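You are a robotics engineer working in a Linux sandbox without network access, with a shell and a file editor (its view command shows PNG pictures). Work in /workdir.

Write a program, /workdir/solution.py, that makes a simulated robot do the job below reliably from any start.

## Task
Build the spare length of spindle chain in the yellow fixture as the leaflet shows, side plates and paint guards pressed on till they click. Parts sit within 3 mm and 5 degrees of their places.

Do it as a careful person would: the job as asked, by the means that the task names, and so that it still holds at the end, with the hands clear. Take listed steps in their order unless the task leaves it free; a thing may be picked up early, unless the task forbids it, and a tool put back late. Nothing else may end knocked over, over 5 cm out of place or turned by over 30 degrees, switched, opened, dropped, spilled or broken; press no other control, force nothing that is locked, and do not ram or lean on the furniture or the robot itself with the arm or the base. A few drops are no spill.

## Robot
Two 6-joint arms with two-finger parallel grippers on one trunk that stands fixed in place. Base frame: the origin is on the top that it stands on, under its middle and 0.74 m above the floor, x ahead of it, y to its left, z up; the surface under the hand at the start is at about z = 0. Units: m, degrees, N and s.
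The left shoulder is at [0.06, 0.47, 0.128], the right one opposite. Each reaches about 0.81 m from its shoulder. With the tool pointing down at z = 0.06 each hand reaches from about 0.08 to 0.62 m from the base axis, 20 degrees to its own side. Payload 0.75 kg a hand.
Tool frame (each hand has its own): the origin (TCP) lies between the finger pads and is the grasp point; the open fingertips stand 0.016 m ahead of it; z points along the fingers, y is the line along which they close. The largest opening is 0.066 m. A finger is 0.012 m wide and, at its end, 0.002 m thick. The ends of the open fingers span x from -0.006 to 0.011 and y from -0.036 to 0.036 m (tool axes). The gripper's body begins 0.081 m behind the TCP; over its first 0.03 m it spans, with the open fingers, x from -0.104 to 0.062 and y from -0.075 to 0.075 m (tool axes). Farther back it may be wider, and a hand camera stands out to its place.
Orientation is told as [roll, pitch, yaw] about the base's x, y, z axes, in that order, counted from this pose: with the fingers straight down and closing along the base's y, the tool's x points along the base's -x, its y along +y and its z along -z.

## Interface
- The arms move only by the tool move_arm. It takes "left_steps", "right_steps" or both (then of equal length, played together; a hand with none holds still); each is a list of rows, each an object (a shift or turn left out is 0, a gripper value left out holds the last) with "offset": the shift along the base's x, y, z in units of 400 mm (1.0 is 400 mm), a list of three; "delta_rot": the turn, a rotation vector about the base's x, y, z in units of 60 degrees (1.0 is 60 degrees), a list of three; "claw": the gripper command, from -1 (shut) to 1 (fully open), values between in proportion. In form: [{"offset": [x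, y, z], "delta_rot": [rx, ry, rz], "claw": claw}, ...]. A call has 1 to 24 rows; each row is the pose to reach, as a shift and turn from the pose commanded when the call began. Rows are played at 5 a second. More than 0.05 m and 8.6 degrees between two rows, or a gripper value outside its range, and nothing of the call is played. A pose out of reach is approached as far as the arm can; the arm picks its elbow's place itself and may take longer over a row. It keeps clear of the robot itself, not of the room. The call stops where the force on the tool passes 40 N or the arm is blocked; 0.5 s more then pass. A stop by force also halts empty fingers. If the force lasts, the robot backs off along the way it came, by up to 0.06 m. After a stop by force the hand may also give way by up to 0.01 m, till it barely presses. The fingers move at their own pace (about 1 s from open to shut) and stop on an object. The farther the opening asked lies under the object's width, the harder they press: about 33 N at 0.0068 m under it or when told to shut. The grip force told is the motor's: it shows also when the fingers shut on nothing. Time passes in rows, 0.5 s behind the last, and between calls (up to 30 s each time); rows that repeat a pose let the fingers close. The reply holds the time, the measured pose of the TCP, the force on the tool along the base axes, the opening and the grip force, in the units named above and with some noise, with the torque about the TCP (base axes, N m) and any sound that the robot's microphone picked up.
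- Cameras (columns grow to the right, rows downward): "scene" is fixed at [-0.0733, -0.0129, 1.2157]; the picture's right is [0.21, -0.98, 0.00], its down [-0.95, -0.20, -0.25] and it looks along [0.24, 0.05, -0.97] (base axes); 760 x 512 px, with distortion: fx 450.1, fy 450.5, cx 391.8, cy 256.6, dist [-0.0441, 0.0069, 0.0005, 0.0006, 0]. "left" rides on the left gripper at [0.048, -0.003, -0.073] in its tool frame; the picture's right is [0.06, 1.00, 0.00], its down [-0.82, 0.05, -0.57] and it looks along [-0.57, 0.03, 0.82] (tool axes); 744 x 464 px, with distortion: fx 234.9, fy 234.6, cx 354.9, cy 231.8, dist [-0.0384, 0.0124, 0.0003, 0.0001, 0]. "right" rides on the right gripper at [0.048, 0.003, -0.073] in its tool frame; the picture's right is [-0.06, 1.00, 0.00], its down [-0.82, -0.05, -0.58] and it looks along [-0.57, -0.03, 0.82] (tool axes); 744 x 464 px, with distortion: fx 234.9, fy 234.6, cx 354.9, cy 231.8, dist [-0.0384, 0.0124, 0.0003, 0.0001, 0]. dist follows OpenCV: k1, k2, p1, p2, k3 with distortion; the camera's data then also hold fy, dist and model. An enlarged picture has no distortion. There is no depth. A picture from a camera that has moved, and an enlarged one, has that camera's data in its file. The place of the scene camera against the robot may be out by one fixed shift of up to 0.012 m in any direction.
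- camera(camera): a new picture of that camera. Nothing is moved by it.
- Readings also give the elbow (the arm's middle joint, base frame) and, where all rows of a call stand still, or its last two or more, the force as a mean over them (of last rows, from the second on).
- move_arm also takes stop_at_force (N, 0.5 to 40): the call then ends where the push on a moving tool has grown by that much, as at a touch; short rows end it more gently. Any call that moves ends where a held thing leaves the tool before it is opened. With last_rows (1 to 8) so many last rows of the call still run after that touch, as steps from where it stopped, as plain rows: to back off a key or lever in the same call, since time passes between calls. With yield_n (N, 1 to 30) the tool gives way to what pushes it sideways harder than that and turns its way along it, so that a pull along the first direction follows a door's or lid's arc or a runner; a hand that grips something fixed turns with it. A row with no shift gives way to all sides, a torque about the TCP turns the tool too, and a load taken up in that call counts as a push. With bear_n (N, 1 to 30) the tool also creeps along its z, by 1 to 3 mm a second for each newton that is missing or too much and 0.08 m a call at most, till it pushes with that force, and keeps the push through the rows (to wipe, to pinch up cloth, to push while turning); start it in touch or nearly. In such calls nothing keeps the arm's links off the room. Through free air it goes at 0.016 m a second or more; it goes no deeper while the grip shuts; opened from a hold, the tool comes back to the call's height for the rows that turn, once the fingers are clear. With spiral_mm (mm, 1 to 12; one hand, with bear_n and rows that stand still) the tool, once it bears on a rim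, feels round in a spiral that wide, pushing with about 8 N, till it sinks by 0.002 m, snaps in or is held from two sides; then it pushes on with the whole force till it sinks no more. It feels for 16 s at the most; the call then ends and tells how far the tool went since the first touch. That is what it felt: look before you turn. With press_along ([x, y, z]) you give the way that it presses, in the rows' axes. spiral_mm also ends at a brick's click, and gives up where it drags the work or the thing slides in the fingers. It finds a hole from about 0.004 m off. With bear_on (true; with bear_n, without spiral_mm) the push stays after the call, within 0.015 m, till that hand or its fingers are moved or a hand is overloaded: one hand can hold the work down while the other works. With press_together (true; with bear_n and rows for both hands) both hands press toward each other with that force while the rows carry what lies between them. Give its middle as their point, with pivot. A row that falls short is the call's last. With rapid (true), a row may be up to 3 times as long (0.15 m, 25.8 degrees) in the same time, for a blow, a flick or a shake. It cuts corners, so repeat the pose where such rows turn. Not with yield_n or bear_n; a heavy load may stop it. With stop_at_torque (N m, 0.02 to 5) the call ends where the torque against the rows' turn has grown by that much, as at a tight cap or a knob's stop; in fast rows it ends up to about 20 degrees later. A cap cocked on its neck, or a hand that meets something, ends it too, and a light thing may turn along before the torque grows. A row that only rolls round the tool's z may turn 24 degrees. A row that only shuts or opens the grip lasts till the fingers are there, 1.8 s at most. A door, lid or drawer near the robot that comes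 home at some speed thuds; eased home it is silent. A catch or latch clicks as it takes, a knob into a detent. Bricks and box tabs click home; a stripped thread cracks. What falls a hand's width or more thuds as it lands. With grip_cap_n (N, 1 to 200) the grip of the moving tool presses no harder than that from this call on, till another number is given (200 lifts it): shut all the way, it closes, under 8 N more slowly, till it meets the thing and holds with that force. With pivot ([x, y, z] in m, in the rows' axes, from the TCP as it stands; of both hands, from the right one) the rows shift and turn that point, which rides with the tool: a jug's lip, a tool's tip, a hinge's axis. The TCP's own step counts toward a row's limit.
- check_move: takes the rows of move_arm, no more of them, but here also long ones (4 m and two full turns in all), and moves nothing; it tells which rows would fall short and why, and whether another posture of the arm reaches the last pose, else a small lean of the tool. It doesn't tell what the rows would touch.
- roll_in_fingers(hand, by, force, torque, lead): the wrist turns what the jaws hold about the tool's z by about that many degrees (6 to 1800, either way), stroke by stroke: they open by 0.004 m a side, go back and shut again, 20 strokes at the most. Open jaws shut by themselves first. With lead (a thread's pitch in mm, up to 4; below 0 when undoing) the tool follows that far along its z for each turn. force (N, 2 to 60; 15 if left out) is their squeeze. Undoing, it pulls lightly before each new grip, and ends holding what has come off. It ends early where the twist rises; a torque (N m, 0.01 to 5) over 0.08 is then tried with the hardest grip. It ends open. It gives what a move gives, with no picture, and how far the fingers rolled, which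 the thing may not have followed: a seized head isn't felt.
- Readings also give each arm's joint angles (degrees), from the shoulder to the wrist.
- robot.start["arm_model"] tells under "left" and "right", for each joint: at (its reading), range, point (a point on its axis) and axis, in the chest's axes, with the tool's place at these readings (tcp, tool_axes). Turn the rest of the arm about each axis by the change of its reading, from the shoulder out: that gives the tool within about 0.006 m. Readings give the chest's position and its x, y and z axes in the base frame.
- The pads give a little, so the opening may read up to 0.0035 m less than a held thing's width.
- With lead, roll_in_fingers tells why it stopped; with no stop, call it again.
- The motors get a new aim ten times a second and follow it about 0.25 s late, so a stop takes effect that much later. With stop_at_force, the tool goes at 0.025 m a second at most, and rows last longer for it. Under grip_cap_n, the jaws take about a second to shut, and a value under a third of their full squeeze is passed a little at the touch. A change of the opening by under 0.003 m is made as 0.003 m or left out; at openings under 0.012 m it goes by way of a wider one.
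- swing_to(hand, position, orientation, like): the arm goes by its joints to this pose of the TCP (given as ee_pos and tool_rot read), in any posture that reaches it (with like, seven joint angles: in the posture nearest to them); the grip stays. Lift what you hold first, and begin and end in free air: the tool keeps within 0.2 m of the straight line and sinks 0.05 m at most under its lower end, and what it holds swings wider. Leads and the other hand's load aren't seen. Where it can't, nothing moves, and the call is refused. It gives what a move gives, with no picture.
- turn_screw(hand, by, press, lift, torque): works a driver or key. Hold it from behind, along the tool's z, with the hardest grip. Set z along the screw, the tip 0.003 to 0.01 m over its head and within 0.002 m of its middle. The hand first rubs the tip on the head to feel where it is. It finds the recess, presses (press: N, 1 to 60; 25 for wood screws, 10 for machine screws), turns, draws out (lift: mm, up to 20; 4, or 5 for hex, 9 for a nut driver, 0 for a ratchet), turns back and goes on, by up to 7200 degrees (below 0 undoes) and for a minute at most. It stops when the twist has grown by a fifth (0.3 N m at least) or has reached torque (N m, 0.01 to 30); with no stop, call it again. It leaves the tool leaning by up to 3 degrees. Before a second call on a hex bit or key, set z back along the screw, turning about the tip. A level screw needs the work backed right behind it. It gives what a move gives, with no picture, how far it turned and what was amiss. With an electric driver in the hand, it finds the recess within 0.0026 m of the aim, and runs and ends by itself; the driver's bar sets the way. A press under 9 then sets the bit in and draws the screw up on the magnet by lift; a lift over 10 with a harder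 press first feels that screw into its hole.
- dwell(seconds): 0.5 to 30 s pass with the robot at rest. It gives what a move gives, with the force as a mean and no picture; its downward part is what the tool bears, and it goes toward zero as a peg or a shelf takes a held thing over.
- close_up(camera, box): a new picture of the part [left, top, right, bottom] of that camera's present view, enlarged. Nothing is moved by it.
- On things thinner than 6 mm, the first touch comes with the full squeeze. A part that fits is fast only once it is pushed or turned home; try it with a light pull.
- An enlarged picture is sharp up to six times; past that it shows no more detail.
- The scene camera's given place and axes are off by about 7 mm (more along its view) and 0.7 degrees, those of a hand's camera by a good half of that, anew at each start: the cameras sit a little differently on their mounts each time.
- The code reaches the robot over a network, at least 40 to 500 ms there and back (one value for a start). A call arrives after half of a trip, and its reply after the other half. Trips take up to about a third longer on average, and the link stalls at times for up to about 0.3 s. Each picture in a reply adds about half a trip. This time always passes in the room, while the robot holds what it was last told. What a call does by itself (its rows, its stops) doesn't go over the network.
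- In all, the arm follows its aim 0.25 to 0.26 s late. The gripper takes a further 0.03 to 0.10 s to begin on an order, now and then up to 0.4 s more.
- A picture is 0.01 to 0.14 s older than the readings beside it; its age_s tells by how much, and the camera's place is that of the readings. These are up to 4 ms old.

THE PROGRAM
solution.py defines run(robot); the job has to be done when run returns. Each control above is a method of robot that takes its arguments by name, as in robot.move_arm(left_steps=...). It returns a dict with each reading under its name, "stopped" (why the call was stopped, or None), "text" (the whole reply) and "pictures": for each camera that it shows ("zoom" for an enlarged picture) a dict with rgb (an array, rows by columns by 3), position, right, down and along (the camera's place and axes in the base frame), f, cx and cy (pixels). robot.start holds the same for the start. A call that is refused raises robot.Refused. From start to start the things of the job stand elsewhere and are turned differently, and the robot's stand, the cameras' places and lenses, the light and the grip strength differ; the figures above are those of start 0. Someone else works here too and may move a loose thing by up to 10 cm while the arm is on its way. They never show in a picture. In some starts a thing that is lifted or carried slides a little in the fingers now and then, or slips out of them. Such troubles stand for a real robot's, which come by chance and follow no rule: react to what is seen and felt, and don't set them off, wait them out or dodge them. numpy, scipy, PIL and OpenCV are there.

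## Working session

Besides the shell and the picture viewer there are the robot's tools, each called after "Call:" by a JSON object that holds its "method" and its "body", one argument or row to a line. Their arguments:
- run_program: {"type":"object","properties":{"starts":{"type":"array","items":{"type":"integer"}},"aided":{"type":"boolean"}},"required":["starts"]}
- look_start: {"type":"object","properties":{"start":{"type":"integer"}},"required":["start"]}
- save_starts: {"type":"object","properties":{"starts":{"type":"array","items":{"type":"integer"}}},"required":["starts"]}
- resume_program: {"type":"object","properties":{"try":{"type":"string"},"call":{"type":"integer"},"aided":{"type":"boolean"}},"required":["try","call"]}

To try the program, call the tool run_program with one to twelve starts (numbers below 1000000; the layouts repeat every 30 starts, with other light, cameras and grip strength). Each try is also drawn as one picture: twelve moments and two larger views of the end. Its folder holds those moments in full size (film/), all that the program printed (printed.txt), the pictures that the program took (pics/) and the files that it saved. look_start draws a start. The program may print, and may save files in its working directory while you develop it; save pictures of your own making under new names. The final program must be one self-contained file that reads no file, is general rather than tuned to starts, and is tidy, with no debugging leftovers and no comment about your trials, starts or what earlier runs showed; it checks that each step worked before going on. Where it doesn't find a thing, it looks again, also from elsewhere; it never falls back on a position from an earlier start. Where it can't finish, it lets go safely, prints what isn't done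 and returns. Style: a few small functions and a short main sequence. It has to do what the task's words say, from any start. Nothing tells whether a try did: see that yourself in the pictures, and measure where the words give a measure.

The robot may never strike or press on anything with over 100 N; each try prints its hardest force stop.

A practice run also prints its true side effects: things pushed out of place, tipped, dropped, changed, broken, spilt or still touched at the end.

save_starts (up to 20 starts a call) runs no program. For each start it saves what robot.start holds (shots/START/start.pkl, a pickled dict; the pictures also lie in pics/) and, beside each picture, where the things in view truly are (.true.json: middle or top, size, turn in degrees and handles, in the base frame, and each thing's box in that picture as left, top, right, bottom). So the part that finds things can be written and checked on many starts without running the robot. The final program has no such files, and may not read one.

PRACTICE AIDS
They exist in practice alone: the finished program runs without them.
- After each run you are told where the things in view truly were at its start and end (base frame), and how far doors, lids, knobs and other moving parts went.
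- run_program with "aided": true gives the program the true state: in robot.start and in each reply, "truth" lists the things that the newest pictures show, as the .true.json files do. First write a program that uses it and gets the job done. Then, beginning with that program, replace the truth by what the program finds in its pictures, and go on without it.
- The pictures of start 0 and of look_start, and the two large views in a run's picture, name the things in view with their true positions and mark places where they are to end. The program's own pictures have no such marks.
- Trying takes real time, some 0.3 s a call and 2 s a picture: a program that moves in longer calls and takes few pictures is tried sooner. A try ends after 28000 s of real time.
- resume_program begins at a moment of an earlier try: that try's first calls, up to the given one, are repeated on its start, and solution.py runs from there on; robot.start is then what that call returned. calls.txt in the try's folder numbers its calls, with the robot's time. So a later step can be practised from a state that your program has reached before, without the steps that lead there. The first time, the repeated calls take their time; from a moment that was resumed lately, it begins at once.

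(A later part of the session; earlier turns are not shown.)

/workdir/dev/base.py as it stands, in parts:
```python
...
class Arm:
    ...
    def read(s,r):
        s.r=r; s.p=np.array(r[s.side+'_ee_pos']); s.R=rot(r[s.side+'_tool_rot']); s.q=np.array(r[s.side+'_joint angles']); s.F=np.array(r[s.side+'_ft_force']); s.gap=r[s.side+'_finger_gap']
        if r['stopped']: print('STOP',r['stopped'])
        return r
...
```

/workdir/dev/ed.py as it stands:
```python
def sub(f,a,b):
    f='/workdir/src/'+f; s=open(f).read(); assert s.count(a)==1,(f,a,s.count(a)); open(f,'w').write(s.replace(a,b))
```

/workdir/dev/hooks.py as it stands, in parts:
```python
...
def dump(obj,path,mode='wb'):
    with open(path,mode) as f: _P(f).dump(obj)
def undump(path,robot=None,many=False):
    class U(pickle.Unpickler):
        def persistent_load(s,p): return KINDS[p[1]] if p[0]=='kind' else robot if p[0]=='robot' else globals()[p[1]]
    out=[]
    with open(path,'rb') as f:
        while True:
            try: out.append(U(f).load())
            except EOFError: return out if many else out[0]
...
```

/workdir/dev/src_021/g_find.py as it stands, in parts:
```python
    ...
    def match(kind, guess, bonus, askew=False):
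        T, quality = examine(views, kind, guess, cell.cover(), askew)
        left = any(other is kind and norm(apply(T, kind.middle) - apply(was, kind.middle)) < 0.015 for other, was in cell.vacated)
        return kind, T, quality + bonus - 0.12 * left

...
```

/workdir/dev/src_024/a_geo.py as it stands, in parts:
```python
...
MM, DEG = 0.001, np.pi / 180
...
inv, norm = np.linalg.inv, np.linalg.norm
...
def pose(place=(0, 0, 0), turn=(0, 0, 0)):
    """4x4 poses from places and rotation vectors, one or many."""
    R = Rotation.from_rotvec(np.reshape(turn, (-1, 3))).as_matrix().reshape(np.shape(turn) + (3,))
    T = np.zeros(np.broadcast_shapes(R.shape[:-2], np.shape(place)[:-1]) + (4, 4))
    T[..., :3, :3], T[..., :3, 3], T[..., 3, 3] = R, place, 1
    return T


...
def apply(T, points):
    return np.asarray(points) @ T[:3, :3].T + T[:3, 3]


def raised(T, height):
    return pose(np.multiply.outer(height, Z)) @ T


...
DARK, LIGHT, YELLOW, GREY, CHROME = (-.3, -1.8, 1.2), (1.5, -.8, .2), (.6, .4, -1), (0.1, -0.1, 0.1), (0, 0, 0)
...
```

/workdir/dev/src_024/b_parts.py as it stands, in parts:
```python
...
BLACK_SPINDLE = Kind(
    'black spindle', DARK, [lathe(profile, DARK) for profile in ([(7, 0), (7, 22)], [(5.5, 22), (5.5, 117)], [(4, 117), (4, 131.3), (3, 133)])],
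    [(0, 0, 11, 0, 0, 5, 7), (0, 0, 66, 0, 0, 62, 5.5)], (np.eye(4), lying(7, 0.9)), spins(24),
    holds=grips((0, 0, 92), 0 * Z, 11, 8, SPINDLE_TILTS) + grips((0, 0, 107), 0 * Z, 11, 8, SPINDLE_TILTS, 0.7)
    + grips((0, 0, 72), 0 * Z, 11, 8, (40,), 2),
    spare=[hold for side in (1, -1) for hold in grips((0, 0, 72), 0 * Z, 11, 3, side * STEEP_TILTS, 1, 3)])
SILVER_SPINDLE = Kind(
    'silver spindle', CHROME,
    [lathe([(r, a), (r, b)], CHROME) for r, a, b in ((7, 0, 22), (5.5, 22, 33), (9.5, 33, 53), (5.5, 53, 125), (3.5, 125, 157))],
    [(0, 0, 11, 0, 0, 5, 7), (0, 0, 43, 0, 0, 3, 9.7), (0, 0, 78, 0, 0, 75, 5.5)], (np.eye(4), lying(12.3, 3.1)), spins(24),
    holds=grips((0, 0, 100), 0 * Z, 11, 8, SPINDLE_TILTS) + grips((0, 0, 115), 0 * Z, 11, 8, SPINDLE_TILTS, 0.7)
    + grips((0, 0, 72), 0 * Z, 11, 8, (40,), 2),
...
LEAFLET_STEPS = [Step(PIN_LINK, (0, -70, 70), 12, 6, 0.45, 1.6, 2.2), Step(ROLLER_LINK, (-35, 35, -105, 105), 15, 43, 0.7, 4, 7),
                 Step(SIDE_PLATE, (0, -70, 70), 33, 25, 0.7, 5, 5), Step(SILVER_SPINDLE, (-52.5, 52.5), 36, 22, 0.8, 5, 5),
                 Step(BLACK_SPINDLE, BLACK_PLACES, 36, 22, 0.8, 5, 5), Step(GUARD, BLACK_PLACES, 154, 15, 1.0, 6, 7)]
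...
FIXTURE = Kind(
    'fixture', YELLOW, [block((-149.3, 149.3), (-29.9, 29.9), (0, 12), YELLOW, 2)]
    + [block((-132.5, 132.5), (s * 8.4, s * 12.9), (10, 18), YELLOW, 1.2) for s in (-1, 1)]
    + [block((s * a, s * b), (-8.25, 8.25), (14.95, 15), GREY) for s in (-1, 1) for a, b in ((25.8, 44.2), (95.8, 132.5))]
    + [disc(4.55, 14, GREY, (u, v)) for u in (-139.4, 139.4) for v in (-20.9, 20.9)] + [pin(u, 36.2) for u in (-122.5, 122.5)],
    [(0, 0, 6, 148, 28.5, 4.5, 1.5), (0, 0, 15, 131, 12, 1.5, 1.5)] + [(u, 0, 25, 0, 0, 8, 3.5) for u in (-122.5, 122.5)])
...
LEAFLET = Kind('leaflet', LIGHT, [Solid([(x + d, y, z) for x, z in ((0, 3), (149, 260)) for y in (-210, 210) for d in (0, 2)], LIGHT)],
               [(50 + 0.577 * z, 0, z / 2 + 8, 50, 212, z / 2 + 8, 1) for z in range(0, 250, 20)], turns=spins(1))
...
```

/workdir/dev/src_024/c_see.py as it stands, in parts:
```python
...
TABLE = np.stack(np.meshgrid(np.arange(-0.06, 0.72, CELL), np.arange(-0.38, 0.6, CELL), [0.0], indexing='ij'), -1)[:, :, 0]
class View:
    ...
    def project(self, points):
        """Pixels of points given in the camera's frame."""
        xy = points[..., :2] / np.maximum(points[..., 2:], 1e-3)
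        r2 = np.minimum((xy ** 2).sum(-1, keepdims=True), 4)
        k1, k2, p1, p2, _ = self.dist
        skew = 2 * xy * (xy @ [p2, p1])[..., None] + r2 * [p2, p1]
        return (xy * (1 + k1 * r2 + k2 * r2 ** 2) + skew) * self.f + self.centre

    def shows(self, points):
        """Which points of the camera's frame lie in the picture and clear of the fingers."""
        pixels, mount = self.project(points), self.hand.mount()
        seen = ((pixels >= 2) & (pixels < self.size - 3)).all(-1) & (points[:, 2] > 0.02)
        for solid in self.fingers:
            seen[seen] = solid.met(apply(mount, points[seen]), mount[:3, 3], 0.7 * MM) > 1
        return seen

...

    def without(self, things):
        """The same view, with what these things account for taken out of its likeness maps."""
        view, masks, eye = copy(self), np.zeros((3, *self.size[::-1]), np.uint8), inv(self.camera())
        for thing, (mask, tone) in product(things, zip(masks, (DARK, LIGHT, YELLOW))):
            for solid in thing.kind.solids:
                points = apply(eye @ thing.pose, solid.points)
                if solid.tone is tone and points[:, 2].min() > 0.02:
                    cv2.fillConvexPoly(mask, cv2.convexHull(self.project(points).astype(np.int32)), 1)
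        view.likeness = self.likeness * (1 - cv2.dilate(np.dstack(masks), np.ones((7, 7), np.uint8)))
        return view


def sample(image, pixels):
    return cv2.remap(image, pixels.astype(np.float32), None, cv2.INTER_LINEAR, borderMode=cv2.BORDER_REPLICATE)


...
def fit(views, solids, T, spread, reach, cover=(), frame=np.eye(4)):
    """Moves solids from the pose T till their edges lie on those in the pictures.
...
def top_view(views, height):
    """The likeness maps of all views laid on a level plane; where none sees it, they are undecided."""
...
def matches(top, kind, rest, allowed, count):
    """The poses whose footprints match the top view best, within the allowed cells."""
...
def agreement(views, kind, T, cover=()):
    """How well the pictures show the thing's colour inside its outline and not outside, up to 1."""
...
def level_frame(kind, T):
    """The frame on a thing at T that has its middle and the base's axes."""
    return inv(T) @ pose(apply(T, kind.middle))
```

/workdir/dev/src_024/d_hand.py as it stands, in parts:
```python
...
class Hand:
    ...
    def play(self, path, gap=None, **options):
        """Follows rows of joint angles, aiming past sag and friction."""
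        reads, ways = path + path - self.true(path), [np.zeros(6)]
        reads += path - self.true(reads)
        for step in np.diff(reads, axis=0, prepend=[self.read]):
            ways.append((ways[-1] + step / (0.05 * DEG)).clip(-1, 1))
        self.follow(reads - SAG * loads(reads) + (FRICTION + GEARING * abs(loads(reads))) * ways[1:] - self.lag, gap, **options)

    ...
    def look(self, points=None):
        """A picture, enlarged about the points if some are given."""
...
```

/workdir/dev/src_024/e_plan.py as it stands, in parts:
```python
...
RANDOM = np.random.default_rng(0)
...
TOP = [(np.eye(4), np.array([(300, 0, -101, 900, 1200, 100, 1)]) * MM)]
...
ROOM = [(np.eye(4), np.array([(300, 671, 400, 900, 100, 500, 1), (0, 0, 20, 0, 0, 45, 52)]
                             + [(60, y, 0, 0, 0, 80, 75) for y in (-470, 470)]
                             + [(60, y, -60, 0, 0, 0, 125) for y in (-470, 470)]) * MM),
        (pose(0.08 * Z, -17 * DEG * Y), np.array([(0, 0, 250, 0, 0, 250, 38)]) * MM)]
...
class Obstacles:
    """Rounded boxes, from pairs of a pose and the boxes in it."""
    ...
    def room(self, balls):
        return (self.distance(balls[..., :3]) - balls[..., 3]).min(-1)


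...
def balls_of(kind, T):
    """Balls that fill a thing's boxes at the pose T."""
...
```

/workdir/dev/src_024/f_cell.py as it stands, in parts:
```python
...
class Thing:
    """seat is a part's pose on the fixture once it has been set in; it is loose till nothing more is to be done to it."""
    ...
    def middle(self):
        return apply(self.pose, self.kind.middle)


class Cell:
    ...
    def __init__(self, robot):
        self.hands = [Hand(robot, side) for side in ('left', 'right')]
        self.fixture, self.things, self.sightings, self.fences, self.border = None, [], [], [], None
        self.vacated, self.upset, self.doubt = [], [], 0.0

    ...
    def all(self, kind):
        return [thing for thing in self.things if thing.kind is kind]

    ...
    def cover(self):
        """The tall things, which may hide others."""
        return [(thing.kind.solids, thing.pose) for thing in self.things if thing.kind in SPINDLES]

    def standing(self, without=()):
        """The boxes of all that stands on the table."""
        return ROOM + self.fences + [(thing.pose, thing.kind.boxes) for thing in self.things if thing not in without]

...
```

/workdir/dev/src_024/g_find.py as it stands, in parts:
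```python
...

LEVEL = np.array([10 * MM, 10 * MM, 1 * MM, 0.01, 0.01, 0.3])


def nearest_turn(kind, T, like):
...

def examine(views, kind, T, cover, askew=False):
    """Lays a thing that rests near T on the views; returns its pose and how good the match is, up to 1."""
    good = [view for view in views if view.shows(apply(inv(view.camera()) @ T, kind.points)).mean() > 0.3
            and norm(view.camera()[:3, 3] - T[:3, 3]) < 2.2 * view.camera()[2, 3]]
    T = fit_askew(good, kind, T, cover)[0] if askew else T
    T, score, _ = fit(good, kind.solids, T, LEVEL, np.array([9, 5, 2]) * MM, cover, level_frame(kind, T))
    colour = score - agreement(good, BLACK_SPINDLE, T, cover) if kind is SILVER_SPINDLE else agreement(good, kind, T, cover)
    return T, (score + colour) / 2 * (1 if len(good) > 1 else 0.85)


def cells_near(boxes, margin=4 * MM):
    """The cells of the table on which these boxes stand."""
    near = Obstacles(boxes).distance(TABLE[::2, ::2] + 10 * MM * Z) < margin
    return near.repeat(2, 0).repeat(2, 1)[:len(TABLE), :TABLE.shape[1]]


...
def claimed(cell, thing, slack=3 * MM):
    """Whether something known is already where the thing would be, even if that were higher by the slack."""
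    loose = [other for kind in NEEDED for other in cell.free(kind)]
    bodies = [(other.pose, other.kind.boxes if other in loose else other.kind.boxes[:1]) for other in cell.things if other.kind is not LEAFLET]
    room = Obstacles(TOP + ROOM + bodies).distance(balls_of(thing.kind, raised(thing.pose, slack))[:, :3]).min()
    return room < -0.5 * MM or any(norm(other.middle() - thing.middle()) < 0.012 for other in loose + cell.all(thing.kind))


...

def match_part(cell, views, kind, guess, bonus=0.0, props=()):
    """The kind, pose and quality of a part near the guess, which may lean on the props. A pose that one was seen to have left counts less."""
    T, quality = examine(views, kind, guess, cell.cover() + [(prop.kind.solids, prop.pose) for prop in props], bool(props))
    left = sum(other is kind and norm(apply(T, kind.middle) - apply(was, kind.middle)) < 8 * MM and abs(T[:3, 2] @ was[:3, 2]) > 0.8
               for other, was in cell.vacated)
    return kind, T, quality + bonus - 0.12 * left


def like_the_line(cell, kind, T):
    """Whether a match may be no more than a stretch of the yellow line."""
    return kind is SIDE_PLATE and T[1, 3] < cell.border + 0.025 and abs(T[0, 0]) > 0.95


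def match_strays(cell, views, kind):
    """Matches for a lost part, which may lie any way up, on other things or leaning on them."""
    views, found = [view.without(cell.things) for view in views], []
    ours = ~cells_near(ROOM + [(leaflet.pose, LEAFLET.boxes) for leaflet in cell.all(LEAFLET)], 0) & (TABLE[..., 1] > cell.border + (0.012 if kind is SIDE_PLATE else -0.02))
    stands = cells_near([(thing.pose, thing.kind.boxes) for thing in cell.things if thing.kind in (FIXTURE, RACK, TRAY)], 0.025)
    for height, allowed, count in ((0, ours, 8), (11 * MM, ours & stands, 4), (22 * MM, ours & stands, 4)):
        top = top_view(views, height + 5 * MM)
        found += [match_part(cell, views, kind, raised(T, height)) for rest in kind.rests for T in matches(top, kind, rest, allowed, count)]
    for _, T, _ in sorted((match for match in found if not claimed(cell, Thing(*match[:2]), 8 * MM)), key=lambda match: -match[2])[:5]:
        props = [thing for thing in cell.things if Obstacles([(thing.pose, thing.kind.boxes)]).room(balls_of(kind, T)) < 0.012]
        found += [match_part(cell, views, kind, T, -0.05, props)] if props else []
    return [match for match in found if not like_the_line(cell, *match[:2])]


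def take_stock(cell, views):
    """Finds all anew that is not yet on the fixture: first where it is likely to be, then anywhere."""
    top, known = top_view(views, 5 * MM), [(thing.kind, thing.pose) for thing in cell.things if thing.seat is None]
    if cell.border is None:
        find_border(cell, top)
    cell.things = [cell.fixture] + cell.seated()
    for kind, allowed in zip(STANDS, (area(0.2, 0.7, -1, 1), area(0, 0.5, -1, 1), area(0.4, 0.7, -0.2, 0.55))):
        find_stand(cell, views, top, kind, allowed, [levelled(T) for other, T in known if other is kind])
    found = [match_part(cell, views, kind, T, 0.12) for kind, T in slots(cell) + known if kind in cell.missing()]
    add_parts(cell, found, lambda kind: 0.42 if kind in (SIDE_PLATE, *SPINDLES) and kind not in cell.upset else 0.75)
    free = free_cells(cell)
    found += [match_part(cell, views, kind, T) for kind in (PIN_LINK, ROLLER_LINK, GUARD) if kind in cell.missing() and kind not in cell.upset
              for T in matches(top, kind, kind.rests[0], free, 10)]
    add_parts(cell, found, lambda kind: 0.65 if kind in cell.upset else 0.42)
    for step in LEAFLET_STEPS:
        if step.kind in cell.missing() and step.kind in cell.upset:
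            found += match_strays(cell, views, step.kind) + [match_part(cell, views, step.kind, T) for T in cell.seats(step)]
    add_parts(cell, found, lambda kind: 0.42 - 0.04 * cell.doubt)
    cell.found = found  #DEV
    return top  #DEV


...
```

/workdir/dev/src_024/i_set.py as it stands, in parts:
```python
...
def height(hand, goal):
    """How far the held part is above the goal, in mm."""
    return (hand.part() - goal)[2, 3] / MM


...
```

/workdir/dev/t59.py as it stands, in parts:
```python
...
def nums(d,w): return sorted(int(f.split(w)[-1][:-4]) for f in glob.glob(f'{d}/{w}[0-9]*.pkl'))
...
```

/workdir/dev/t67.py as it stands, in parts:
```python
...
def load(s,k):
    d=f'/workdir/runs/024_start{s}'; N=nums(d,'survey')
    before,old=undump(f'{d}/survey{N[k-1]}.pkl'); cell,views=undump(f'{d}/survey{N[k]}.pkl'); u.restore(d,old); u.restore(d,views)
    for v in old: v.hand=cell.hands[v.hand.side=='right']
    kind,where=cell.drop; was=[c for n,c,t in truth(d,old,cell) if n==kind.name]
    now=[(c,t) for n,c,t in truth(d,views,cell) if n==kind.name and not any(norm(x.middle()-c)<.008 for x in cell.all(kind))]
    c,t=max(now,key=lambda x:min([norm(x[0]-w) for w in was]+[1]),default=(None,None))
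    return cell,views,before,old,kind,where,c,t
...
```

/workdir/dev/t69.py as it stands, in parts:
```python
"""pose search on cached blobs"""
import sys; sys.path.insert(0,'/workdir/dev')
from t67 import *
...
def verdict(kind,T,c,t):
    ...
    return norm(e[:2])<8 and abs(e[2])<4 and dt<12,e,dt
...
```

```bash
cd /workdir && cat > /tmp/e1.py <<'EOF'
import sys; sys.path.insert(0,'/workdir/dev')
from ed import sub
s=open('/workdir/src/c_see.py').read()
a=s.index('    def without(self, things):'); b=s.index('def sample(image')
sub('c_see.py',s[a:b],'''    def silhouette(self, things, tones, margin):
        """A mask of where those solids of the things show that have one of the tones, grown by a margin of pixels."""
        mask, eye = np.zeros(self.size[::-1], np.uint8), inv(self.camera())
        for points in (apply(eye @ thing.pose, solid.points) for thing in things for solid in thing.kind.solids if solid.tone in tones):
            if points[:, 2].min() > 0.02:
                cv2.fillConvexPoly(mask, cv2.convexHull(self.project(points).astype(np.int32)), 1)
        return cv2.dilate(mask, None, iterations=margin)

    def changes(self, old):
        """A map of how much the picture differs from an older one that was taken from nearly the same place, from 0 to 1."""
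        camera = self.camera()
        rays = np.array([(x, y, 1) for x in (-0.6, 0, 0.6) for y in (-0.5, 0, 0.5)]) @ camera[:3, :3].T
        spots = camera[:3, 3] + rays * (0.01 - camera[2, 3]) / rays[:, 2:]
        warp = cv2.findHomography(*(view.project(apply(inv(view.camera()), spots)) for view in (old, self)))[0]
        now, then = np.log(self.colour), np.log(cv2.warpPerspective(old.colour, warp, tuple(self.size), borderMode=cv2.BORDER_REPLICATE))
        then += np.median(now - then, axis=(0, 1))
        d = now - now.clip(cv2.erode(then, None), cv2.dilate(then, None))
        light = d.mean(2)
        return np.max([norm(d - light[..., None], axis=2) / 0.055, light / 0.18, -light / 0.6], axis=0).clip(0, 1) ** 2


''')
s=open('/workdir/src/g_find.py').read()
a=s.index('def examine('); b=s.index('def cells_near')
sub('g_find.py',s[a:b],'''def good_views(views, kind, T):
    """The views that show a thing at T well, the nearest first."""
    good = [view for view in views if view.shows(apply(inv(view.camera()) @ T, kind.points)).mean() > 0.3
            and norm(view.camera()[:3, 3] - T[:3, 3]) < 2.2 * view.camera()[2, 3]]
    return sorted(good, key=lambda view: norm(view.camera()[:3, 3] - T[:3, 3]))


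def examine(views, kind, T, cover, spread=LEVEL):
    """Lays a thing that is near T on the views; returns its pose and how good the match is, up to 1."""
    good = good_views(views, kind, T)
    T, score, _ = fit(good, kind.solids, T, spread, np.array([9, 5, 2]) * MM, cover, level_frame(kind, T))
    colour = score - agreement(good, BLACK_SPINDLE, T, cover) if kind is SILVER_SPINDLE else agreement(good, kind, T, cover)
    FEATURES[T.tobytes()] = (score, colour, len(good), spread is LEVEL)  #DEV
    return T, (score + colour) / 2 * (1 if len(good) > 1 else 0.85)


FEATURES = {}  #DEV
''')
s=open('/workdir/src/g_find.py').read()
a=s.index('def match_part('); b=s.index('    left = sum(')
sub('g_find.py',s[a:b],'''def match_part(cell, views, kind, guess, bonus=0.0, spread=LEVEL):
    """The kind, pose and quality of a part near the guess. A pose that one was seen to have left counts less."""
    T, quality = examine(views, kind, guess, cell.cover(), spread)
''')
s=open('/workdir/src/g_find.py').read()
a=s.index('def match_strays('); b=s.index('def take_stock(')
sub('g_find.py',s[a:b],'''def unexplained(cell, view, kind):
    """The view with a likeness map of what may be a lost part: its colour where nothing known has that, or a change since the first look."""
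    masks = np.dstack([view.silhouette(cell.things, [tone], 3) for tone in (DARK, LIGHT, YELLOW)])
    alike, view = view.likeness * (1 - masks) @ np.float32(kind.shades), copy(view)
    for old in cell.first_views:
        if old.hand is view.hand and abs(old.joints - view.joints).max() < 1.5 * DEG:
            things = [thing for thing in cell.things + cell.first_things if thing.kind not in (FIXTURE, LEAFLET)]
            alike = view.changes(old) * np.where(view.silhouette(things, (DARK, LIGHT, YELLOW, GREY, CHROME, None), 4), alike, 1)
    view.likeness = np.float32(alike[..., None] * kind.shades)
    return view


def patches(cell, views, count):
    """The middles of the patches that the views agree on best, at any height."""
    heights = np.arange(0, 64, 7) * MM
    layers = np.array([cv2.GaussianBlur(np.ptp(top_view(views, height), axis=2), (0, 0), 3) for height in heights])
    best, found = layers.max(0) * (TABLE[..., 1] > cell.border - 0.04), []
    while len(found) < count and best.max() > 0.05:
        near = norm(TABLE - TABLE.reshape(-1, 3)[best.argmax()], axis=2) < 0.04
        weights = np.maximum(layers[:, near] - best.max() / 2, 0)
        found.append((weights.sum(0) @ TABLE[near] + weights.sum(1) @ heights * Z) / weights.sum())
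        cell.strengths = getattr(cell, 'strengths', []) + [(found[-1], best.max())]  #DEV
        best[near] = 0
    return found


def tumbles(cell, views, kind, place, count=300):
    """The poses that fit the views best of a part that has come down near the place, any way up."""
    ground, balls, heights = Obstacles(TOP + cell.standing()), balls_of(kind, np.eye(4)), np.arange(-20, 60, 2) * MM
    near, fits = good_views(views, kind, pose(place - kind.middle))[:4], []
    for _ in range(count):
        rest = kind.rests[RANDOM.integers(len(kind.rests))]
        T = (pose(place + RANDOM.normal(0, 8 * MM, 3) * (1, 1, 0), RANDOM.uniform(-np.pi, np.pi) * Z)
             @ pose(turn=RANDOM.normal(size=3) * RANDOM.choice([0, 0.3, 2])) @ pose(-apply(rest, kind.middle)) @ rest)
        rooms = ground.room(np.c_[apply(T, balls[:, :3]), balls[:, 3]] + heights[:, None, None] * (0, 0, 1, 0))
        T = raised(T, heights[(rooms > -2 * MM).argmax()])
        fits.append(fit(near, kind.solids, T, [8 * MM, 8 * MM, 4 * MM, 0.2, 0.2, 0.3], np.array([12, 7, 3]) * MM, (), level_frame(kind, T)))
    return [T for T, _, _ in sorted(fits, key=lambda found: -found[1])[:count // 12]]


def match_strays(cell, views, kind):
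    """Matches for a lost part, which may lie any way up, on other things or leaning on them."""
    views = [unexplained(cell, view, kind) for view in views]
    ours = ~cells_near(ROOM + [(leaflet.pose, LEAFLET.boxes) for leaflet in cell.all(LEAFLET)], 0) & (TABLE[..., 1] > cell.border - 0.02)
    top = top_view(views, 5 * MM)
    found = [match_part(cell, views, kind, T) for rest in kind.rests for T in matches(top, kind, rest, ours, 6)]
    found += [match_part(cell, views, kind, T, 0, ASKEW) for place in patches(cell, views, 3) for T in tumbles(cell, views, kind, place)]
    return [match for match in found if not like_the_line(cell, *match[:2])]


''')
sub('g_find.py','0.01, 0.01, 0.3])\n','0.01, 0.01, 0.3])\nASKEW = np.array([4 * MM] * 3 + [0.15] * 3)\n')
sub('f_cell.py','self.vacated, self.upset, self.doubt = [], [], 0.0','self.vacated, self.upset, self.first_views, self.first_things, self.doubt = [], [], [], [], 0.0')
EOF
python3 /tmp/e1.py && sed -n 1,124p src/a_geo.py | grep -n "DARK\|class Solid\|CHROME" 
cat > dev/t71.py <<'EOF'
"""features of all stray candidates on the data of run 024"""
import sys; sys.path.insert(0,'/workdir/dev')
from t69 import *
if __name__=='__main__':
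    C=[tuple(map(int,a.split(':'))) for a in sys.argv[1:]] if ':' in sys.argv[1] else sorted(tuple(map(int,f[10:-4].split('_'))) for f in glob.glob('/tmp/blob_*.pkl'))[int(sys.argv[1])::2]
    for s,k in C:
        cell,views,before,old,kind,where,c,t=load(s,k); cell.first_views,cell.first_things=old,before.things; t0=time.time()
        F=match_strays(cell,views,kind); ground=Obstacles(TOP+cell.standing())
        R=[]
        for _,T,q in F:
            m=apply(T,kind.middle); ok,e,dt=verdict(kind,T,c,t); b=max([x for p,x in cell.strengths if norm((p-m)[:2])<.025]+[0])
            R.append(dict(q=q,f=FEATURES[T.tobytes()],blob=b,ok=ok,e=e,dt=dt,claimed=bool(claimed(cell,Thing(kind,T))),room=ground.room(balls_of(kind,T)),flew=norm((m-where)[:2]),T=T))
        pickle.dump((kind.name,t,R,time.time()-t0,[float(abs(v.joints-o.joints).max()/DEG) for v,o in zip(views,old)]),open(f'/tmp/feat_{s}_{k}.pkl','wb'))
EOF
(OMP_NUM_THREADS=1 python3 dev/t71.py 0 >/tmp/o0 2>&1 &) ; (OMP_NUM_THREADS=1 python3 dev/t71.py 1 >/tmp/o1 2>&1 &) ; sleep 150; cat /tmp/o0 /tmp/o1; ls /tmp/feat_*
```

```text
65:DARK, LIGHT, YELLOW, GREY, CHROME = (-.3, -1.8, 1.2), (1.5, -.8, .2), (.6, .4, -1), (0.1, -0.1, 0.1), (0, 0, 0)
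68:class Solid:
/tmp/feat_90_1.pkl
/tmp/feat_90_2.pkl
/tmp/feat_90_3.pkl
/tmp/feat_90_4.pkl
/tmp/feat_90_5.pkl
```

```bash
cd /workdir && sleep 560; ls /tmp/feat_* | wc -l; cat /tmp/o0 /tmp/o1
```

```text
27
```

```bash
cd /workdir && sleep 570; ls /tmp/feat_* | wc -l; cat /tmp/o0 /tmp/o1
```

```text
51
```

```bash
cd /workdir && cat > dev/t72.py <<'EOF'
import pickle,glob,numpy as np,sys
D={f[10:-4]:pickle.load(open(f,'rb')) for f in sorted(glob.glob('/tmp/feat_*.pkl'))}
print(len(D),'cases; time',np.mean([d[3] for d in D.values()]).round(),'none right:',[k for k,d in D.items() if not any(r['ok'] and not r['claimed'] for r in d[2])])
def pen(r): return (1 if r['f'][2]>1 else .85)
keys=dict(q=lambda r:r['q'],edge=lambda r:r['f'][0]*pen(r),e3a=lambda r:(.75*r['f'][0]+.25*r['f'][1])*pen(r),eb=lambda r:r['f'][0]*pen(r)+r['blob'],eb2=lambda r:r['f'][0]*pen(r)+.5*r['blob'],
 e3ab=lambda r:(.75*r['f'][0]+.25*r['f'][1])*pen(r)+.4*r['blob'], e3al=lambda r:(.75*r['f'][0]+.25*r['f'][1])*pen(r)+.03*r['f'][3],ql=lambda r:r['q']+.04*r['f'][3])
for name,key in keys.items():
    best={k:max([r for r in d[2] if not r['claimed']] or d[2],key=key) for k,d in D.items()}
    print(name,'bad',sum(not r['ok'] for r in best.values()),'far',sum(np.linalg.norm(r['e'])>25 for r in best.values()),*[k+'!'*int(np.linalg.norm(r['e'])>25) for k,r in best.items() if not r['ok']])
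if sys.argv[1:]:
    key=keys[sys.argv[1]]
    for k,d in D.items():
        R=[r for r in d[2] if not r['claimed']]; ok=max([r for r in R if r['ok']],key=key,default=None); far=max([r for r in R if np.linalg.norm(r['e'])>25],key=key,default=None); near=max([r for r in R if np.linalg.norm(r['e'])<=25 and not r['ok']],key=key,default=None)
        f=lambda r:'-' if r is None else '%.2f(e%.2f a%.2f b%.2f n%d)'%(key(r),*r['f'][:2],r['blob'],r['f'][2])
        print(k,d[0][:4],'pairs',sum(x<1.5 for x in d[4]),'ok',f(ok),'near',f(near),'far',f(far))
EOF
sleep 500; python3 dev/t72.py
```

```text
56 cases; time 49.0 none right: ['102_1', '90_4', '91_1', '93_2', '96_1', '97_2']
q bad 16 far 8 102_1! 103_5 103_6 105_3 108_3 90_1! 90_2 90_4 91_1! 92_3 93_1! 93_2! 96_1! 96_3! 97_2! 99_5
edge bad 18 far 9 102_1! 103_6 105_3 108_3 90_1! 90_2 90_4 91_1! 91_4 92_3 93_1! 93_2! 93_6 96_1! 96_3! 97_1! 97_2! 99_5
e3a bad 14 far 7 102_1! 103_6 105_3 108_3 90_1! 90_2 90_4 91_1! 92_3 93_2! 96_1! 96_3! 97_2! 99_5
eb bad 24 far 14 100_1! 102_1! 103_1! 103_6 105_1! 105_3 108_1! 108_3 90_1! 90_2 90_4 91_1! 91_4 92_1! 92_3 93_1! 93_2! 93_6 96_1! 96_3 97_1! 97_2! 99_1! 99_5
eb2 bad 24 far 15 100_1! 102_1! 103_1! 103_6 105_1! 105_3 108_1! 108_3 90_1! 90_2 90_4 91_1! 91_4 92_1! 92_3 93_1! 93_2! 93_6 96_1! 96_3! 97_1! 97_2! 99_1! 99_5
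e3ab bad 22 far 15 100_1! 102_1! 103_1! 103_6 105_1! 105_3 108_1! 108_3 90_1! 90_2 90_4 91_1! 92_1! 92_3 93_1! 93_2! 96_1! 96_3! 97_1! 97_2! 99_1! 99_5
e3al bad 14 far 7 102_1! 103_6 105_3 108_3 90_1! 90_2 90_4 91_1! 92_3 93_2! 96_1! 96_3! 97_2! 99_5
ql bad 15 far 7 102_1! 103_5 103_6 105_3 108_3 90_1! 90_2 90_4 91_1! 92_3 93_2! 96_1! 96_3! 97_2! 99_5
```

```bash
cd /workdir && python3 dev/t72.py e3a | tail -56
```

```text
100_1 pin  pairs 0 ok 0.64(e0.61 a0.75 b0.00 n7) near 0.26(e0.23 a0.36 b0.00 n7) far 0.45(e0.57 a0.40 b1.00 n1)
100_2 roll pairs 10 ok 0.67(e0.71 a0.55 b0.99 n7) near 0.63(e0.67 a0.51 b0.99 n7) far 0.21(e0.21 a0.20 b0.99 n7)
102_1 pin  pairs 0 ok - near - far 0.39(e0.40 a0.38 b0.00 n2)
102_2 roll pairs 10 ok 0.65(e0.68 a0.57 b0.98 n8) near 0.51(e0.52 a0.49 b0.98 n8) far 0.13(e0.15 a0.09 b0.00 n6)
103_1 pin  pairs 2 ok 0.59(e0.54 a0.72 b0.00 n7) near 0.25(e0.25 a0.23 b0.00 n7) far 0.36(e0.46 a0.31 b1.00 n1)
103_2 roll pairs 10 ok 0.57(e0.62 a0.44 b0.99 n9) near 0.50(e0.54 a0.36 b0.99 n9) far 0.05(e0.00 a0.19 b0.47 n7)
103_3 side pairs 10 ok 0.57(e0.60 a0.45 b0.92 n6) near 0.54(e0.56 a0.48 b0.92 n5) far 0.26(e0.31 a0.11 b0.92 n5)
103_4 pin  pairs 10 ok 0.60(e0.55 a0.78 b0.82 n7) near - far 0.28(e0.25 a0.40 b0.82 n7)
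103_5 roll pairs 10 ok 0.60(e0.67 a0.37 b0.40 n7) near 0.54(e0.62 a0.32 b0.40 n7) far 0.30(e0.47 a0.00 b0.16 n1)
103_6 side pairs 10 ok 0.41(e0.45 a0.30 b0.94 n6) near 0.46(e0.53 a0.23 b0.94 n5) far 0.33(e0.44 a0.00 b0.00 n2)
105_1 pin  pairs 1 ok 0.62(e0.57 a0.78 b0.00 n8) near 0.33(e0.28 a0.48 b0.00 n8) far 0.33(e0.36 a0.26 b1.00 n4)
105_2 roll pairs 10 ok 0.69(e0.71 a0.63 b0.98 n6) near 0.65(e0.68 a0.57 b0.98 n6) far 0.38(e0.41 a0.31 b0.00 n6)
105_3 side pairs 10 ok 0.33(e0.36 a0.24 b0.93 n6) near 0.36(e0.41 a0.20 b0.93 n6) far -
105_4 pin  pairs 10 ok 0.63(e0.59 a0.75 b0.70 n6) near 0.50(e0.46 a0.62 b0.70 n7) far 0.38(e0.45 a0.46 b0.20 n1)
105_5 roll pairs 10 ok 0.70(e0.74 a0.60 b0.99 n7) near 0.59(e0.61 a0.51 b0.99 n7) far 0.35(e0.49 a-0.07 b0.00 n8)
105_6 side pairs 10 ok 0.59(e0.70 a0.25 b0.94 n6) near 0.46(e0.53 a0.26 b0.94 n6) far 0.18(e0.19 a0.14 b0.00 n6)
108_1 pin  pairs 0 ok 0.55(e0.52 a0.62 b0.00 n8) near - far 0.50(e0.49 a0.53 b1.00 n2)
108_2 roll pairs 10 ok 0.60(e0.64 a0.50 b0.90 n7) near 0.56(e0.61 a0.42 b0.90 n7) far 0.22(e0.24 a0.18 b0.00 n4)
108_3 side pairs 10 ok 0.68(e0.68 a0.66 b0.63 n3) near 0.73(e0.76 a0.63 b0.63 n3) far 0.57(e0.61 a0.46 b0.63 n3)
108_4 pin  pairs 10 ok 0.51(e0.54 a0.42 b0.94 n8) near 0.44(e0.47 a0.36 b0.94 n8) far 0.24(e0.23 a0.27 b0.00 n8)
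90_1 pin  pairs 0 ok 0.38(e0.41 a0.27 b0.00 n8) near - far 0.44(e0.43 a0.45 b1.00 n2)
90_2 roll pairs 10 ok 0.51(e0.54 a0.44 b0.99 n7) near 0.54(e0.56 a0.45 b0.99 n8) far 0.35(e0.36 a0.31 b0.99 n8)
90_3 side pairs 10 ok 0.45(e0.51 a0.28 b0.90 n5) near 0.37(e0.40 a0.29 b0.90 n5) far 0.25(e0.31 a0.10 b0.90 n7)
90_4 pin  pairs 10 ok - near 0.44(e0.41 a0.52 b0.87 n7) far 0.44(e0.41 a0.50 b0.87 n6)
90_5 roll pairs 10 ok 0.69(e0.73 a0.58 b0.98 n5) near 0.64(e0.67 a0.57 b0.98 n5) far 0.26(e0.28 a0.21 b0.00 n5)
91_1 roll pairs 0 ok - near - far 0.55(e0.57 a0.50 b1.00 n2)
91_2 side pairs 10 ok 0.82(e0.81 a0.85 b0.60 n6) near 0.71(e0.68 a0.79 b0.60 n6) far 0.10(e0.15 a-0.00 b0.44 n1)
91_3 pin  pairs 10 ok 0.57(e0.57 a0.58 b0.89 n5) near 0.43(e0.40 a0.52 b0.89 n5) far 0.49(e0.46 a0.59 b0.89 n5)
91_4 side pairs 10 ok 0.65(e0.68 a0.56 b0.92 n5) near 0.64(e0.67 a0.55 b0.92 n5) far 0.11(e0.13 a0.06 b0.92 n4)
92_1 pin  pairs 1 ok 0.63(e0.61 a0.69 b0.00 n9) near 0.21(e0.20 a0.24 b0.00 n9) far 0.49(e0.52 a0.40 b1.00 n2)
92_2 roll pairs 10 ok 0.57(e0.59 a0.50 b0.99 n6) near 0.52(e0.53 a0.49 b0.99 n6) far 0.25(e0.27 a0.21 b0.99 n6)
92_3 side pairs 10 ok 0.32(e0.35 a0.23 b0.80 n6) near 0.35(e0.39 a0.22 b0.80 n6) far 0.28(e0.34 a0.12 b0.55 n6)
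92_4 pin  pairs 10 ok 0.45(e0.55 a0.14 b1.00 n6) near - far 0.38(e0.45 a0.15 b1.00 n6)
92_5 roll pairs 10 ok 0.66(e0.69 a0.56 b0.96 n7) near 0.56(e0.58 a0.51 b0.96 n7) far 0.26(e0.27 a0.22 b0.37 n6)
93_1 pin  pairs 4 ok 0.48(e0.52 a0.36 b0.00 n8) near - far 0.43(e0.45 a0.39 b1.00 n2)
93_2 roll pairs 10 ok - near - far 0.31(e0.31 a0.31 b0.00 n5)
93_3 side pairs 10 ok 0.75(e0.76 a0.69 b0.81 n6) near 0.55(e0.55 a0.55 b0.81 n6) far 0.39(e0.61 a-0.00 b0.21 n1)
93_4 pin  pairs 10 ok 0.64(e0.56 a0.86 b0.69 n7) near 0.49(e0.39 a0.76 b0.69 n7) far 0.29(e0.32 a0.22 b0.00 n7)
93_5 roll pairs 10 ok 0.71(e0.77 a0.52 b0.91 n7) near 0.59(e0.64 a0.45 b0.91 n7) far 0.35(e0.47 a0.02 b0.17 n2)
93_6 side pairs 10 ok 0.69(e0.76 a0.45 b0.91 n6) near 0.67(e0.76 a0.40 b0.91 n6) far 0.21(e0.23 a0.18 b0.00 n6)
96_1 pin  pairs 0 ok - near - far 0.44(e0.40 a0.54 b0.00 n2)
96_2 roll pairs 10 ok 0.65(e0.68 a0.56 b0.99 n7) near 0.60(e0.61 a0.56 b0.99 n6) far 0.06(e0.06 a0.07 b0.33 n6)
96_3 side pairs 10 ok 0.29(e0.27 a0.35 b0.84 n7) near 0.32(e0.32 a0.32 b0.84 n6) far 0.57(e0.68 a0.62 b0.35 n1)
96_4 pin  pairs 10 ok 0.53(e0.63 a0.22 b0.96 n7) near 0.48(e0.58 a0.19 b0.96 n6) far -
96_5 roll pairs 10 ok 0.54(e0.61 a0.30 b1.00 n9) near 0.46(e0.53 a0.26 b1.00 n9) far 0.39(e0.45 a0.18 b0.34 n7)
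97_1 pin  pairs 0 ok 0.46(e0.41 a0.61 b0.00 n7) near 0.37(e0.33 a0.49 b0.00 n7) far 0.40(e0.48 a0.43 b1.00 n1)
97_2 side pairs 10 ok - near - far 0.11(e0.02 a0.38 b0.96 n5)
97_3 pin  pairs 10 ok 0.51(e0.55 a0.39 b0.95 n7) near 0.46(e0.49 a0.39 b0.95 n7) far 0.42(e0.42 a0.43 b0.95 n7)
97_4 roll pairs 10 ok 0.49(e0.55 a0.33 b0.98 n9) near 0.44(e0.48 a0.33 b0.98 n9) far 0.38(e0.42 a0.27 b0.98 n9)
97_5 side pairs 10 ok 0.58(e0.61 a0.47 b0.87 n6) near 0.56(e0.61 a0.43 b0.87 n6) far 0.25(e0.34 a-0.02 b0.19 n5)
99_1 pin  pairs 3 ok 0.56(e0.56 a0.57 b0.00 n7) near - far 0.32(e0.32 a0.32 b0.00 n7)
99_2 roll pairs 10 ok 0.52(e0.60 a0.26 b1.00 n9) near 0.48(e0.55 a0.30 b1.00 n8) far 0.39(e0.43 a0.27 b0.47 n9)
99_3 side pairs 10 ok 0.73(e0.71 a0.80 b0.64 n6) near 0.72(e0.70 a0.76 b0.64 n6) far 0.36(e0.55 a0.03 b0.12 n1)
99_4 pin  pairs 10 ok 0.50(e0.53 a0.40 b0.91 n7) near 0.41(e0.41 a0.43 b0.91 n7) far 0.39(e0.40 a0.38 b0.91 n7)
99_5 roll pairs 10 ok 0.42(e0.45 a0.33 b0.97 n7) near 0.47(e0.55 a0.25 b0.97 n9) far 0.41(e0.49 a0.18 b0.97 n8)
99_6 side pairs 10 ok 0.73(e0.76 a0.67 b0.88 n6) near 0.65(e0.67 a0.59 b0.88 n6) far 0.19(e0.26 a-0.05 b0.31 n6)
```

```bash
cd /workdir && python3 - <<'EOF'
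import pickle,glob,numpy as np
D={f[10:-4]:pickle.load(open(f,'rb')) for f in sorted(glob.glob('/tmp/feat_*.pkl'))}
def far(r): return .15*np.clip((r['flew']-.1)/.1,0,1)
keys=dict(qd=lambda r:r['q']-far(r),e3d=lambda r:(.75*r['f'][0]+.25*r['f'][1])*(1 if r['f'][2]>1 else .85)-far(r),
 qdn=lambda r:(r['f'][0]+r['f'][1])/2*(1-.35/max(1,r['f'][2]))-far(r), qdr=lambda r:r['q']-far(r)-20*max(0,r['room']-.001)-20*max(0,-r['room']-.001), qdr2=lambda r:r['q']-far(r)-10*abs(r['room']))
for name,key in keys.items():
    best={k:max([r for r in d[2] if not r['claimed']] or d[2],key=key) for k,d in D.items()}
    print(name,'bad',sum(not r['ok'] for r in best.values()),'far',sum(np.linalg.norm(r['e'])>25 for r in best.values()),*[k+'!'*int(np.linalg.norm(r['e'])>25) for k,r in best.items() if not r['ok']])
key=keys['qd']
for k,d in D.items():
    b=max([r for r in d[2] if not r['claimed']] or d[2],key=key)
    if not b['ok']:
        ok=max([r for r in d[2] if r['ok']],key=key,default=None)
        print(k,d[0][:4],'true',np.round(np.array(d[1]['centre'])*1000),d[1]['tilt'],'got %.2f'%key(b),np.round(b['e']),'dt%.0f room%.1f'%(b['dt'],b['room']*1000),'| best ok',ok and ('%.2f'%key(ok),ok['claimed'],round(ok['room']*1000,1)))
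print(sorted(round(min(r['flew'] for r in d[2] if r['ok'])*1000) for d in D.values() if any(r['ok'] for r in d[2])))
EOF
```

```text
qd bad 14 far 6 102_1! 103_5 103_6 105_3 108_3 90_2 90_4 91_1! 92_3 93_2! 96_1! 96_3! 97_2! 99_5
e3d bad 13 far 6 102_1! 103_6 105_3 108_3 90_2 90_4 91_1! 92_3 93_2! 96_1! 96_3! 97_2! 99_5
qdn bad 13 far 5 102_1! 103_6 105_3 108_3 90_2 90_4 91_1! 92_3 93_2! 96_1! 96_3 97_2! 99_5
qdr bad 11 far 6 102_1! 105_3 108_3 90_2 90_4 91_1! 93_2! 96_1! 96_3! 97_2! 99_5
qdr2 bad 14 far 6 102_1! 103_5 103_6 105_3 108_3 90_2 90_4 91_1! 92_3 93_2! 96_1! 96_3! 97_2! 99_5
102_1 pin  true [258.  60.  35.] 0 got 0.24 [  55. -375.  -30.] dt96 room-4.5 | best ok None
103_5 roll true [163. 164.   9.] 0 got 0.41 [ 0.  1. -3.] dt84 room-2.4 | best ok ('0.40', False, np.float64(-1.8))
103_6 side true [303. -93.   8.] 160 got 0.39 [-0.  4.  5.] dt16 room-3.8 | best ok ('0.38', False, np.float64(-3.4))
105_3 side true [ 267. -129.   20.] 15 got 0.33 [ 2. -3. 11.] dt14 room-2.7 | best ok ('0.31', False, np.float64(-2.3))
108_3 side true [ 295. -257.    8.] 90 got 0.69 [0. 4. 2.] dt17 room-1.5 | best ok ('0.67', False, np.float64(-4.0))
90_2 roll true [304. 162.   9.] 0 got 0.51 [-6. -1.  2.] dt90 room0.5 | best ok ('0.49', False, np.float64(-1.7))
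90_4 pin  true [366. 199.   6.] 96 got 0.47 [-11. -14.  17.] dt84 room-4.0 | best ok ('0.53', True, np.float64(-5.4))
91_1 roll true [259. 163.  23.] 119 got 0.39 [-325. -291.   12.] dt11 room14.9 | best ok None
92_3 side true [252. -71.  21.] 0 got 0.31 [-5.  1.  3.] dt61 room-2.7 | best ok ('0.29', False, np.float64(-1.5))
93_2 roll true [335. 263.   9.] 0 got 0.24 [21. 24.  0.] dt0 room0.0 | best ok ('0.78', True, np.float64(-9.5))
96_1 pin  true [197. 114.   6.] 96 got 0.40 [ 9. 43. -1.] dt0 room-2.9 | best ok ('0.54', True, np.float64(-4.5))
96_3 side true [264.   0.  19.] 29 got 0.40 [-261. -199.   -4.] dt14 room-0.1 | best ok ('0.31', False, np.float64(-3.3))
97_2 side true [258. -85.  60.] 0 got 0.05 [145. 347. -58.] dt0 room-1.5 | best ok None
99_5 roll true [309. 158.  17.] 106 got 0.41 [ 1.  0. -2.] dt12 room-0.0 | best ok ('0.39', False, np.float64(-0.8))
[1, 2, 3, 4, 4, 6, 7, 8, 9, 9, 12, 12, 13, 14, 17, 17, 18, 18, 21, 22, 22, 23, 25, 28, 28, 30, 31, 32, 34, 34, 38, 40, 41, 42, 42, 43, 43, 44, 45, 46, 49, 50, 56, 59, 63, 64, 68, 75, 79, 102, 116, 116, 120]
```

```bash
cd /workdir && cat > dev/t73.py <<'EOF'
"""plannability of the strays of run 024"""
import sys; sys.path.insert(0,'/workdir/dev')
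from t59 import *
def stray(key):
    s,k=map(int,key.split('_')); d=f'/workdir/runs/024_start{s}'; cell,_=undump(f'{d}/survey{nums(d,"survey")[k]}.pkl'); cell.first_views,cell.first_things=[],[]
    name,t,R,*_=pickle.load(open(f'/tmp/feat_{key}.pkl','rb')); r=max([r for r in R if r['ok'] and not r['claimed']],key=lambda r:r['q'],default=None)
    if r is None: return None,None
    kind=cell.drop[0]; cell.things=[x for x in cell.things if x.kind is not kind or x.seat is not None or True]; th=Thing(kind,r['T']); cell.things.append(th); cell.next_parts=lambda kind:[th]; cell.doubt=0.0
    return cell,th
KEYS=sorted(f[10:-4] for f in glob.glob('/tmp/feat_*.pkl'))
if __name__=='__main__':
    for key in KEYS[int(sys.argv[1])::2]:
        cell,th=stray(key)
        if cell is None: continue
        step=next(s for s in LEAFLET_STEPS if s.kind is th.kind); t0=time.time(); desc=f'{th.kind.name[:4]} {np.round(th.middle()*1000).astype(int)} z{th.pose[2,2]:.2f} x{th.pose[2,0]:.2f}'
        print(key,desc,*play(cell,step),'%.0fs'%(time.time()-t0),flush=True)
EOF
(OMP_NUM_THREADS=1 python3 dev/t73.py 0 >/tmp/o0 2>&1 &) ; OMP_NUM_THREADS=1 timeout 560 python3 dev/t73.py 1 >/tmp/o1 2>&1; sleep 5; sort /tmp/o0 /tmp/o1
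```

```text
100_1 pin  [313 153  23] z1.00 x-0.00 SET(0.9) 0s
100_2 roll [165  87   8] z-0.00 x-0.00 detour(l,h57,3.7,up1) SET(0.7) 1s
102_2 roll [222 173   9] z-1.00 x-0.00 SET(1.0) 0s
103_1 pin  [312  68  23] z1.00 x-0.00 SET(1.0) 0s
103_2 roll [291 110  15] z-0.07 x-0.33 detour(l,h63,8.1,up-0) detour(l,h58,3.5,up1) SET(0.7) 4s
103_3 side [ 293 -126    3] z1.00 x-0.01 SET(4.9) 0s
103_4 pin  [212 246  20] z1.00 x-0.01 SET(1.2) 0s
103_5 roll [158 163   8] z1.00 x0.03 SET(1.0) 0s
103_6 side [297 -94   9] z0.98 x0.19 SET(3.9) 0s
105_1 pin  [365 220  23] z1.00 x-0.00 SET(0.7) 0s
105_2 roll [134  51   9] z0.04 x-0.02 detour(r,h57,4.0,up1) SET(0.7) 1s
105_3 side [ 260 -125   23] z0.99 x-0.01 SET(3.3) 0s
105_4 pin  [325  32  23] z1.00 x0.00 detour(l,h39,1.9,up1) SET(0.7) 0s
105_5 roll [406 137   6] z-0.01 x0.04 detour(l,h63,8.1,up-0) detour(l,h57,3.5,up1) SET(0.7) 4s
105_6 side [ 212 -129   10] z-0.95 x-0.24 FAIL 3s
108_1 pin  [215 214   6] z-0.11 x0.00 detour(l,h64,8.3,up-0) detour(l,h53,3.3,up1) SET(0.7) 3s
108_2 roll [158  39   8] z-0.02 x0.08 detour(l,h58,5.5,up1) SET(0.7) 1s
108_3 side [ 290 -256    8] z-0.18 x-0.13 FAIL 3s
108_4 pin  [238 210  12] z-0.04 x0.28 detour(l,h53,5.7,up1) SET(0.8) 0s
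90_1 pin  [201 143   6] z-0.10 x0.00 detour(l,h53,3.2,up1) SET(0.7) 1s
90_2 roll [308 157  11] z0.98 x-0.16 SET(2.5) 0s
90_3 side [307 -85  13] z-0.90 x0.40 FAIL 2s
90_5 roll [355 246   5] z0.01 x-0.00 detour(l,h63,8.1,up-0) detour(l,h58,3.5,up1) SET(0.7) 4s
91_2 side [239 -98  19] z-0.62 x-0.06 FAIL 3s
91_3 pin  [305 299   6] z-0.10 x0.04 detour(l,h53,4.2,up1) SET(0.7) 1s
91_4 side [310  11   2] z1.00 x-0.03 SET(5.5) 0s
92_1 pin  [290 191  23] z1.00 x-0.00 SET(1.0) 0s
92_2 roll [ 187 -108    8] z0.99 x-0.01 SET(2.4) 0s
92_3 side [250 -77  20] z-1.00 x-0.01 FAIL 3s
92_4 pin  [226 -13  17] z-0.51 x-0.02 detour(l,h57,8.3,up-0) detour(l,h53,3.4,up1) SET(0.7) 4s
92_5 roll [315  90   8] z-1.00 x-0.06 SET(1.0) 0s
93_1 pin  [347 151   4] z-0.10 x-0.00 detour(l,h53,4.0,up1) SET(0.7) 1s
93_3 side [ 253 -168   11] z-1.00 x-0.02 FAIL 3s
93_4 pin  [430 132  23] z1.00 x-0.00 SET(0.8) 0s
93_5 roll [356  77  10] z-1.00 x0.05 SET(1.1) 0s
93_6 side [ 223 -127    2] z-0.98 x0.07 FAIL 3s
96_2 roll [324 109   7] z-0.04 x0.00 detour(l,h58,5.0,up1) SET(0.8) 1s
96_3 side [259  -1  20] z0.94 x0.01 SET(4.6) 0s
96_4 pin  [252  27  42] z0.98 x-0.00 SET(1.4) 0s
96_5 roll [290 133  16] z-0.08 x0.48 detour(l,h63,8.4,up0) detour(l,h58,3.5,up1) SET(0.7) 4s
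97_1 pin  [303  72  23] z1.00 x0.00 SET(2.7) 0s
97_3 pin  [296 -10  13] z-0.44 x0.02 detour(l,h66,9.7,up-0) detour(l,h53,3.3,up1) SET(0.7) 3s
97_5 side [ 267 -174    2] z-0.99 x-0.04 FAIL 2s
99_2 roll [291 177  15] z-0.40 x-0.38 detour(l,h58,6.8,up1) SET(0.7) 1s
99_4 pin  [146  80   5] z-0.05 x0.01 detour(l,h64,8.4,up-0) detour(l,h53,3.3,up1) SET(0.7) 3s
99_6 side [ 245 -101   11] z-0.94 x-0.34 FAIL 3s
```

```bash
cd /workdir; python3 - <<'EOF'
import pickle,glob,numpy as np
for f in sorted(glob.glob('/tmp/feat_*.pkl')):
    n,t,R,*_=pickle.load(open(f,'rb'))
    if n=='side plate':
        r=max(R,key=lambda r:r['q']); print(f[10:-4],t['tilt'],np.round(np.array(t['centre'])*1000),'fit z%.2f'%r['T'][2,2],'%.2f'%r['q'], 'best up %.2f'%max([x['q'] for x in R if x['T'][2,2]>0]+[0]),'best down %.2f'%max([x['q'] for x in R if x['T'][2,2]<0]+[0]))
EOF
```

```text
103_3 0 [ 299. -126.    2.] fit z1.00 0.54 best up 0.54 best down 0.40
103_6 160 [303. -93.   8.] fit z-0.81 0.39 best up 0.38 best down 0.39
105_3 15 [ 267. -129.   20.] fit z-0.88 0.33 best up 0.31 best down 0.33
105_6 153 [ 220. -129.    9.] fit z-0.95 0.48 best up 0.39 best down 0.48
108_3 90 [ 295. -257.    8.] fit z-0.29 0.69 best up 0.61 best down 0.69
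90_3 35 [306. -81.  12.] fit z-0.90 0.40 best up 0.35 best down 0.40
91_2 50 [ 236. -105.   17.] fit z-0.62 0.83 best up 0.78 best down 0.83
91_4 0 [306.   5.   2.] fit z1.00 0.62 best up 0.62 best down 0.57
92_3 0 [252. -71.  21.] fit z-0.48 0.31 best up 0.28 best down 0.31
93_3 0 [ 252. -165.   12.] fit z-1.00 0.73 best up 0.69 best down 0.73
93_6 0 [ 222. -124.    2.] fit z-0.98 0.61 best up 0.58 best down 0.61
96_3 29 [264.   0.  19.] fit z-0.73 0.55 best up 0.38 best down 0.55
97_2 0 [258. -85.  60.] fit z1.00 0.20 best up 0.20 best down 0.06
97_5 0 [ 268. -174.    2.] fit z-0.99 0.54 best up 0.53 best down 0.54
99_3 180 [ 275. -128.   12.] fit z-1.00 0.76 best up 0.75 best down 0.76
99_6 21 [ 250. -100.   10.] fit z-0.94 0.71 best up 0.68 best down 0.71
```

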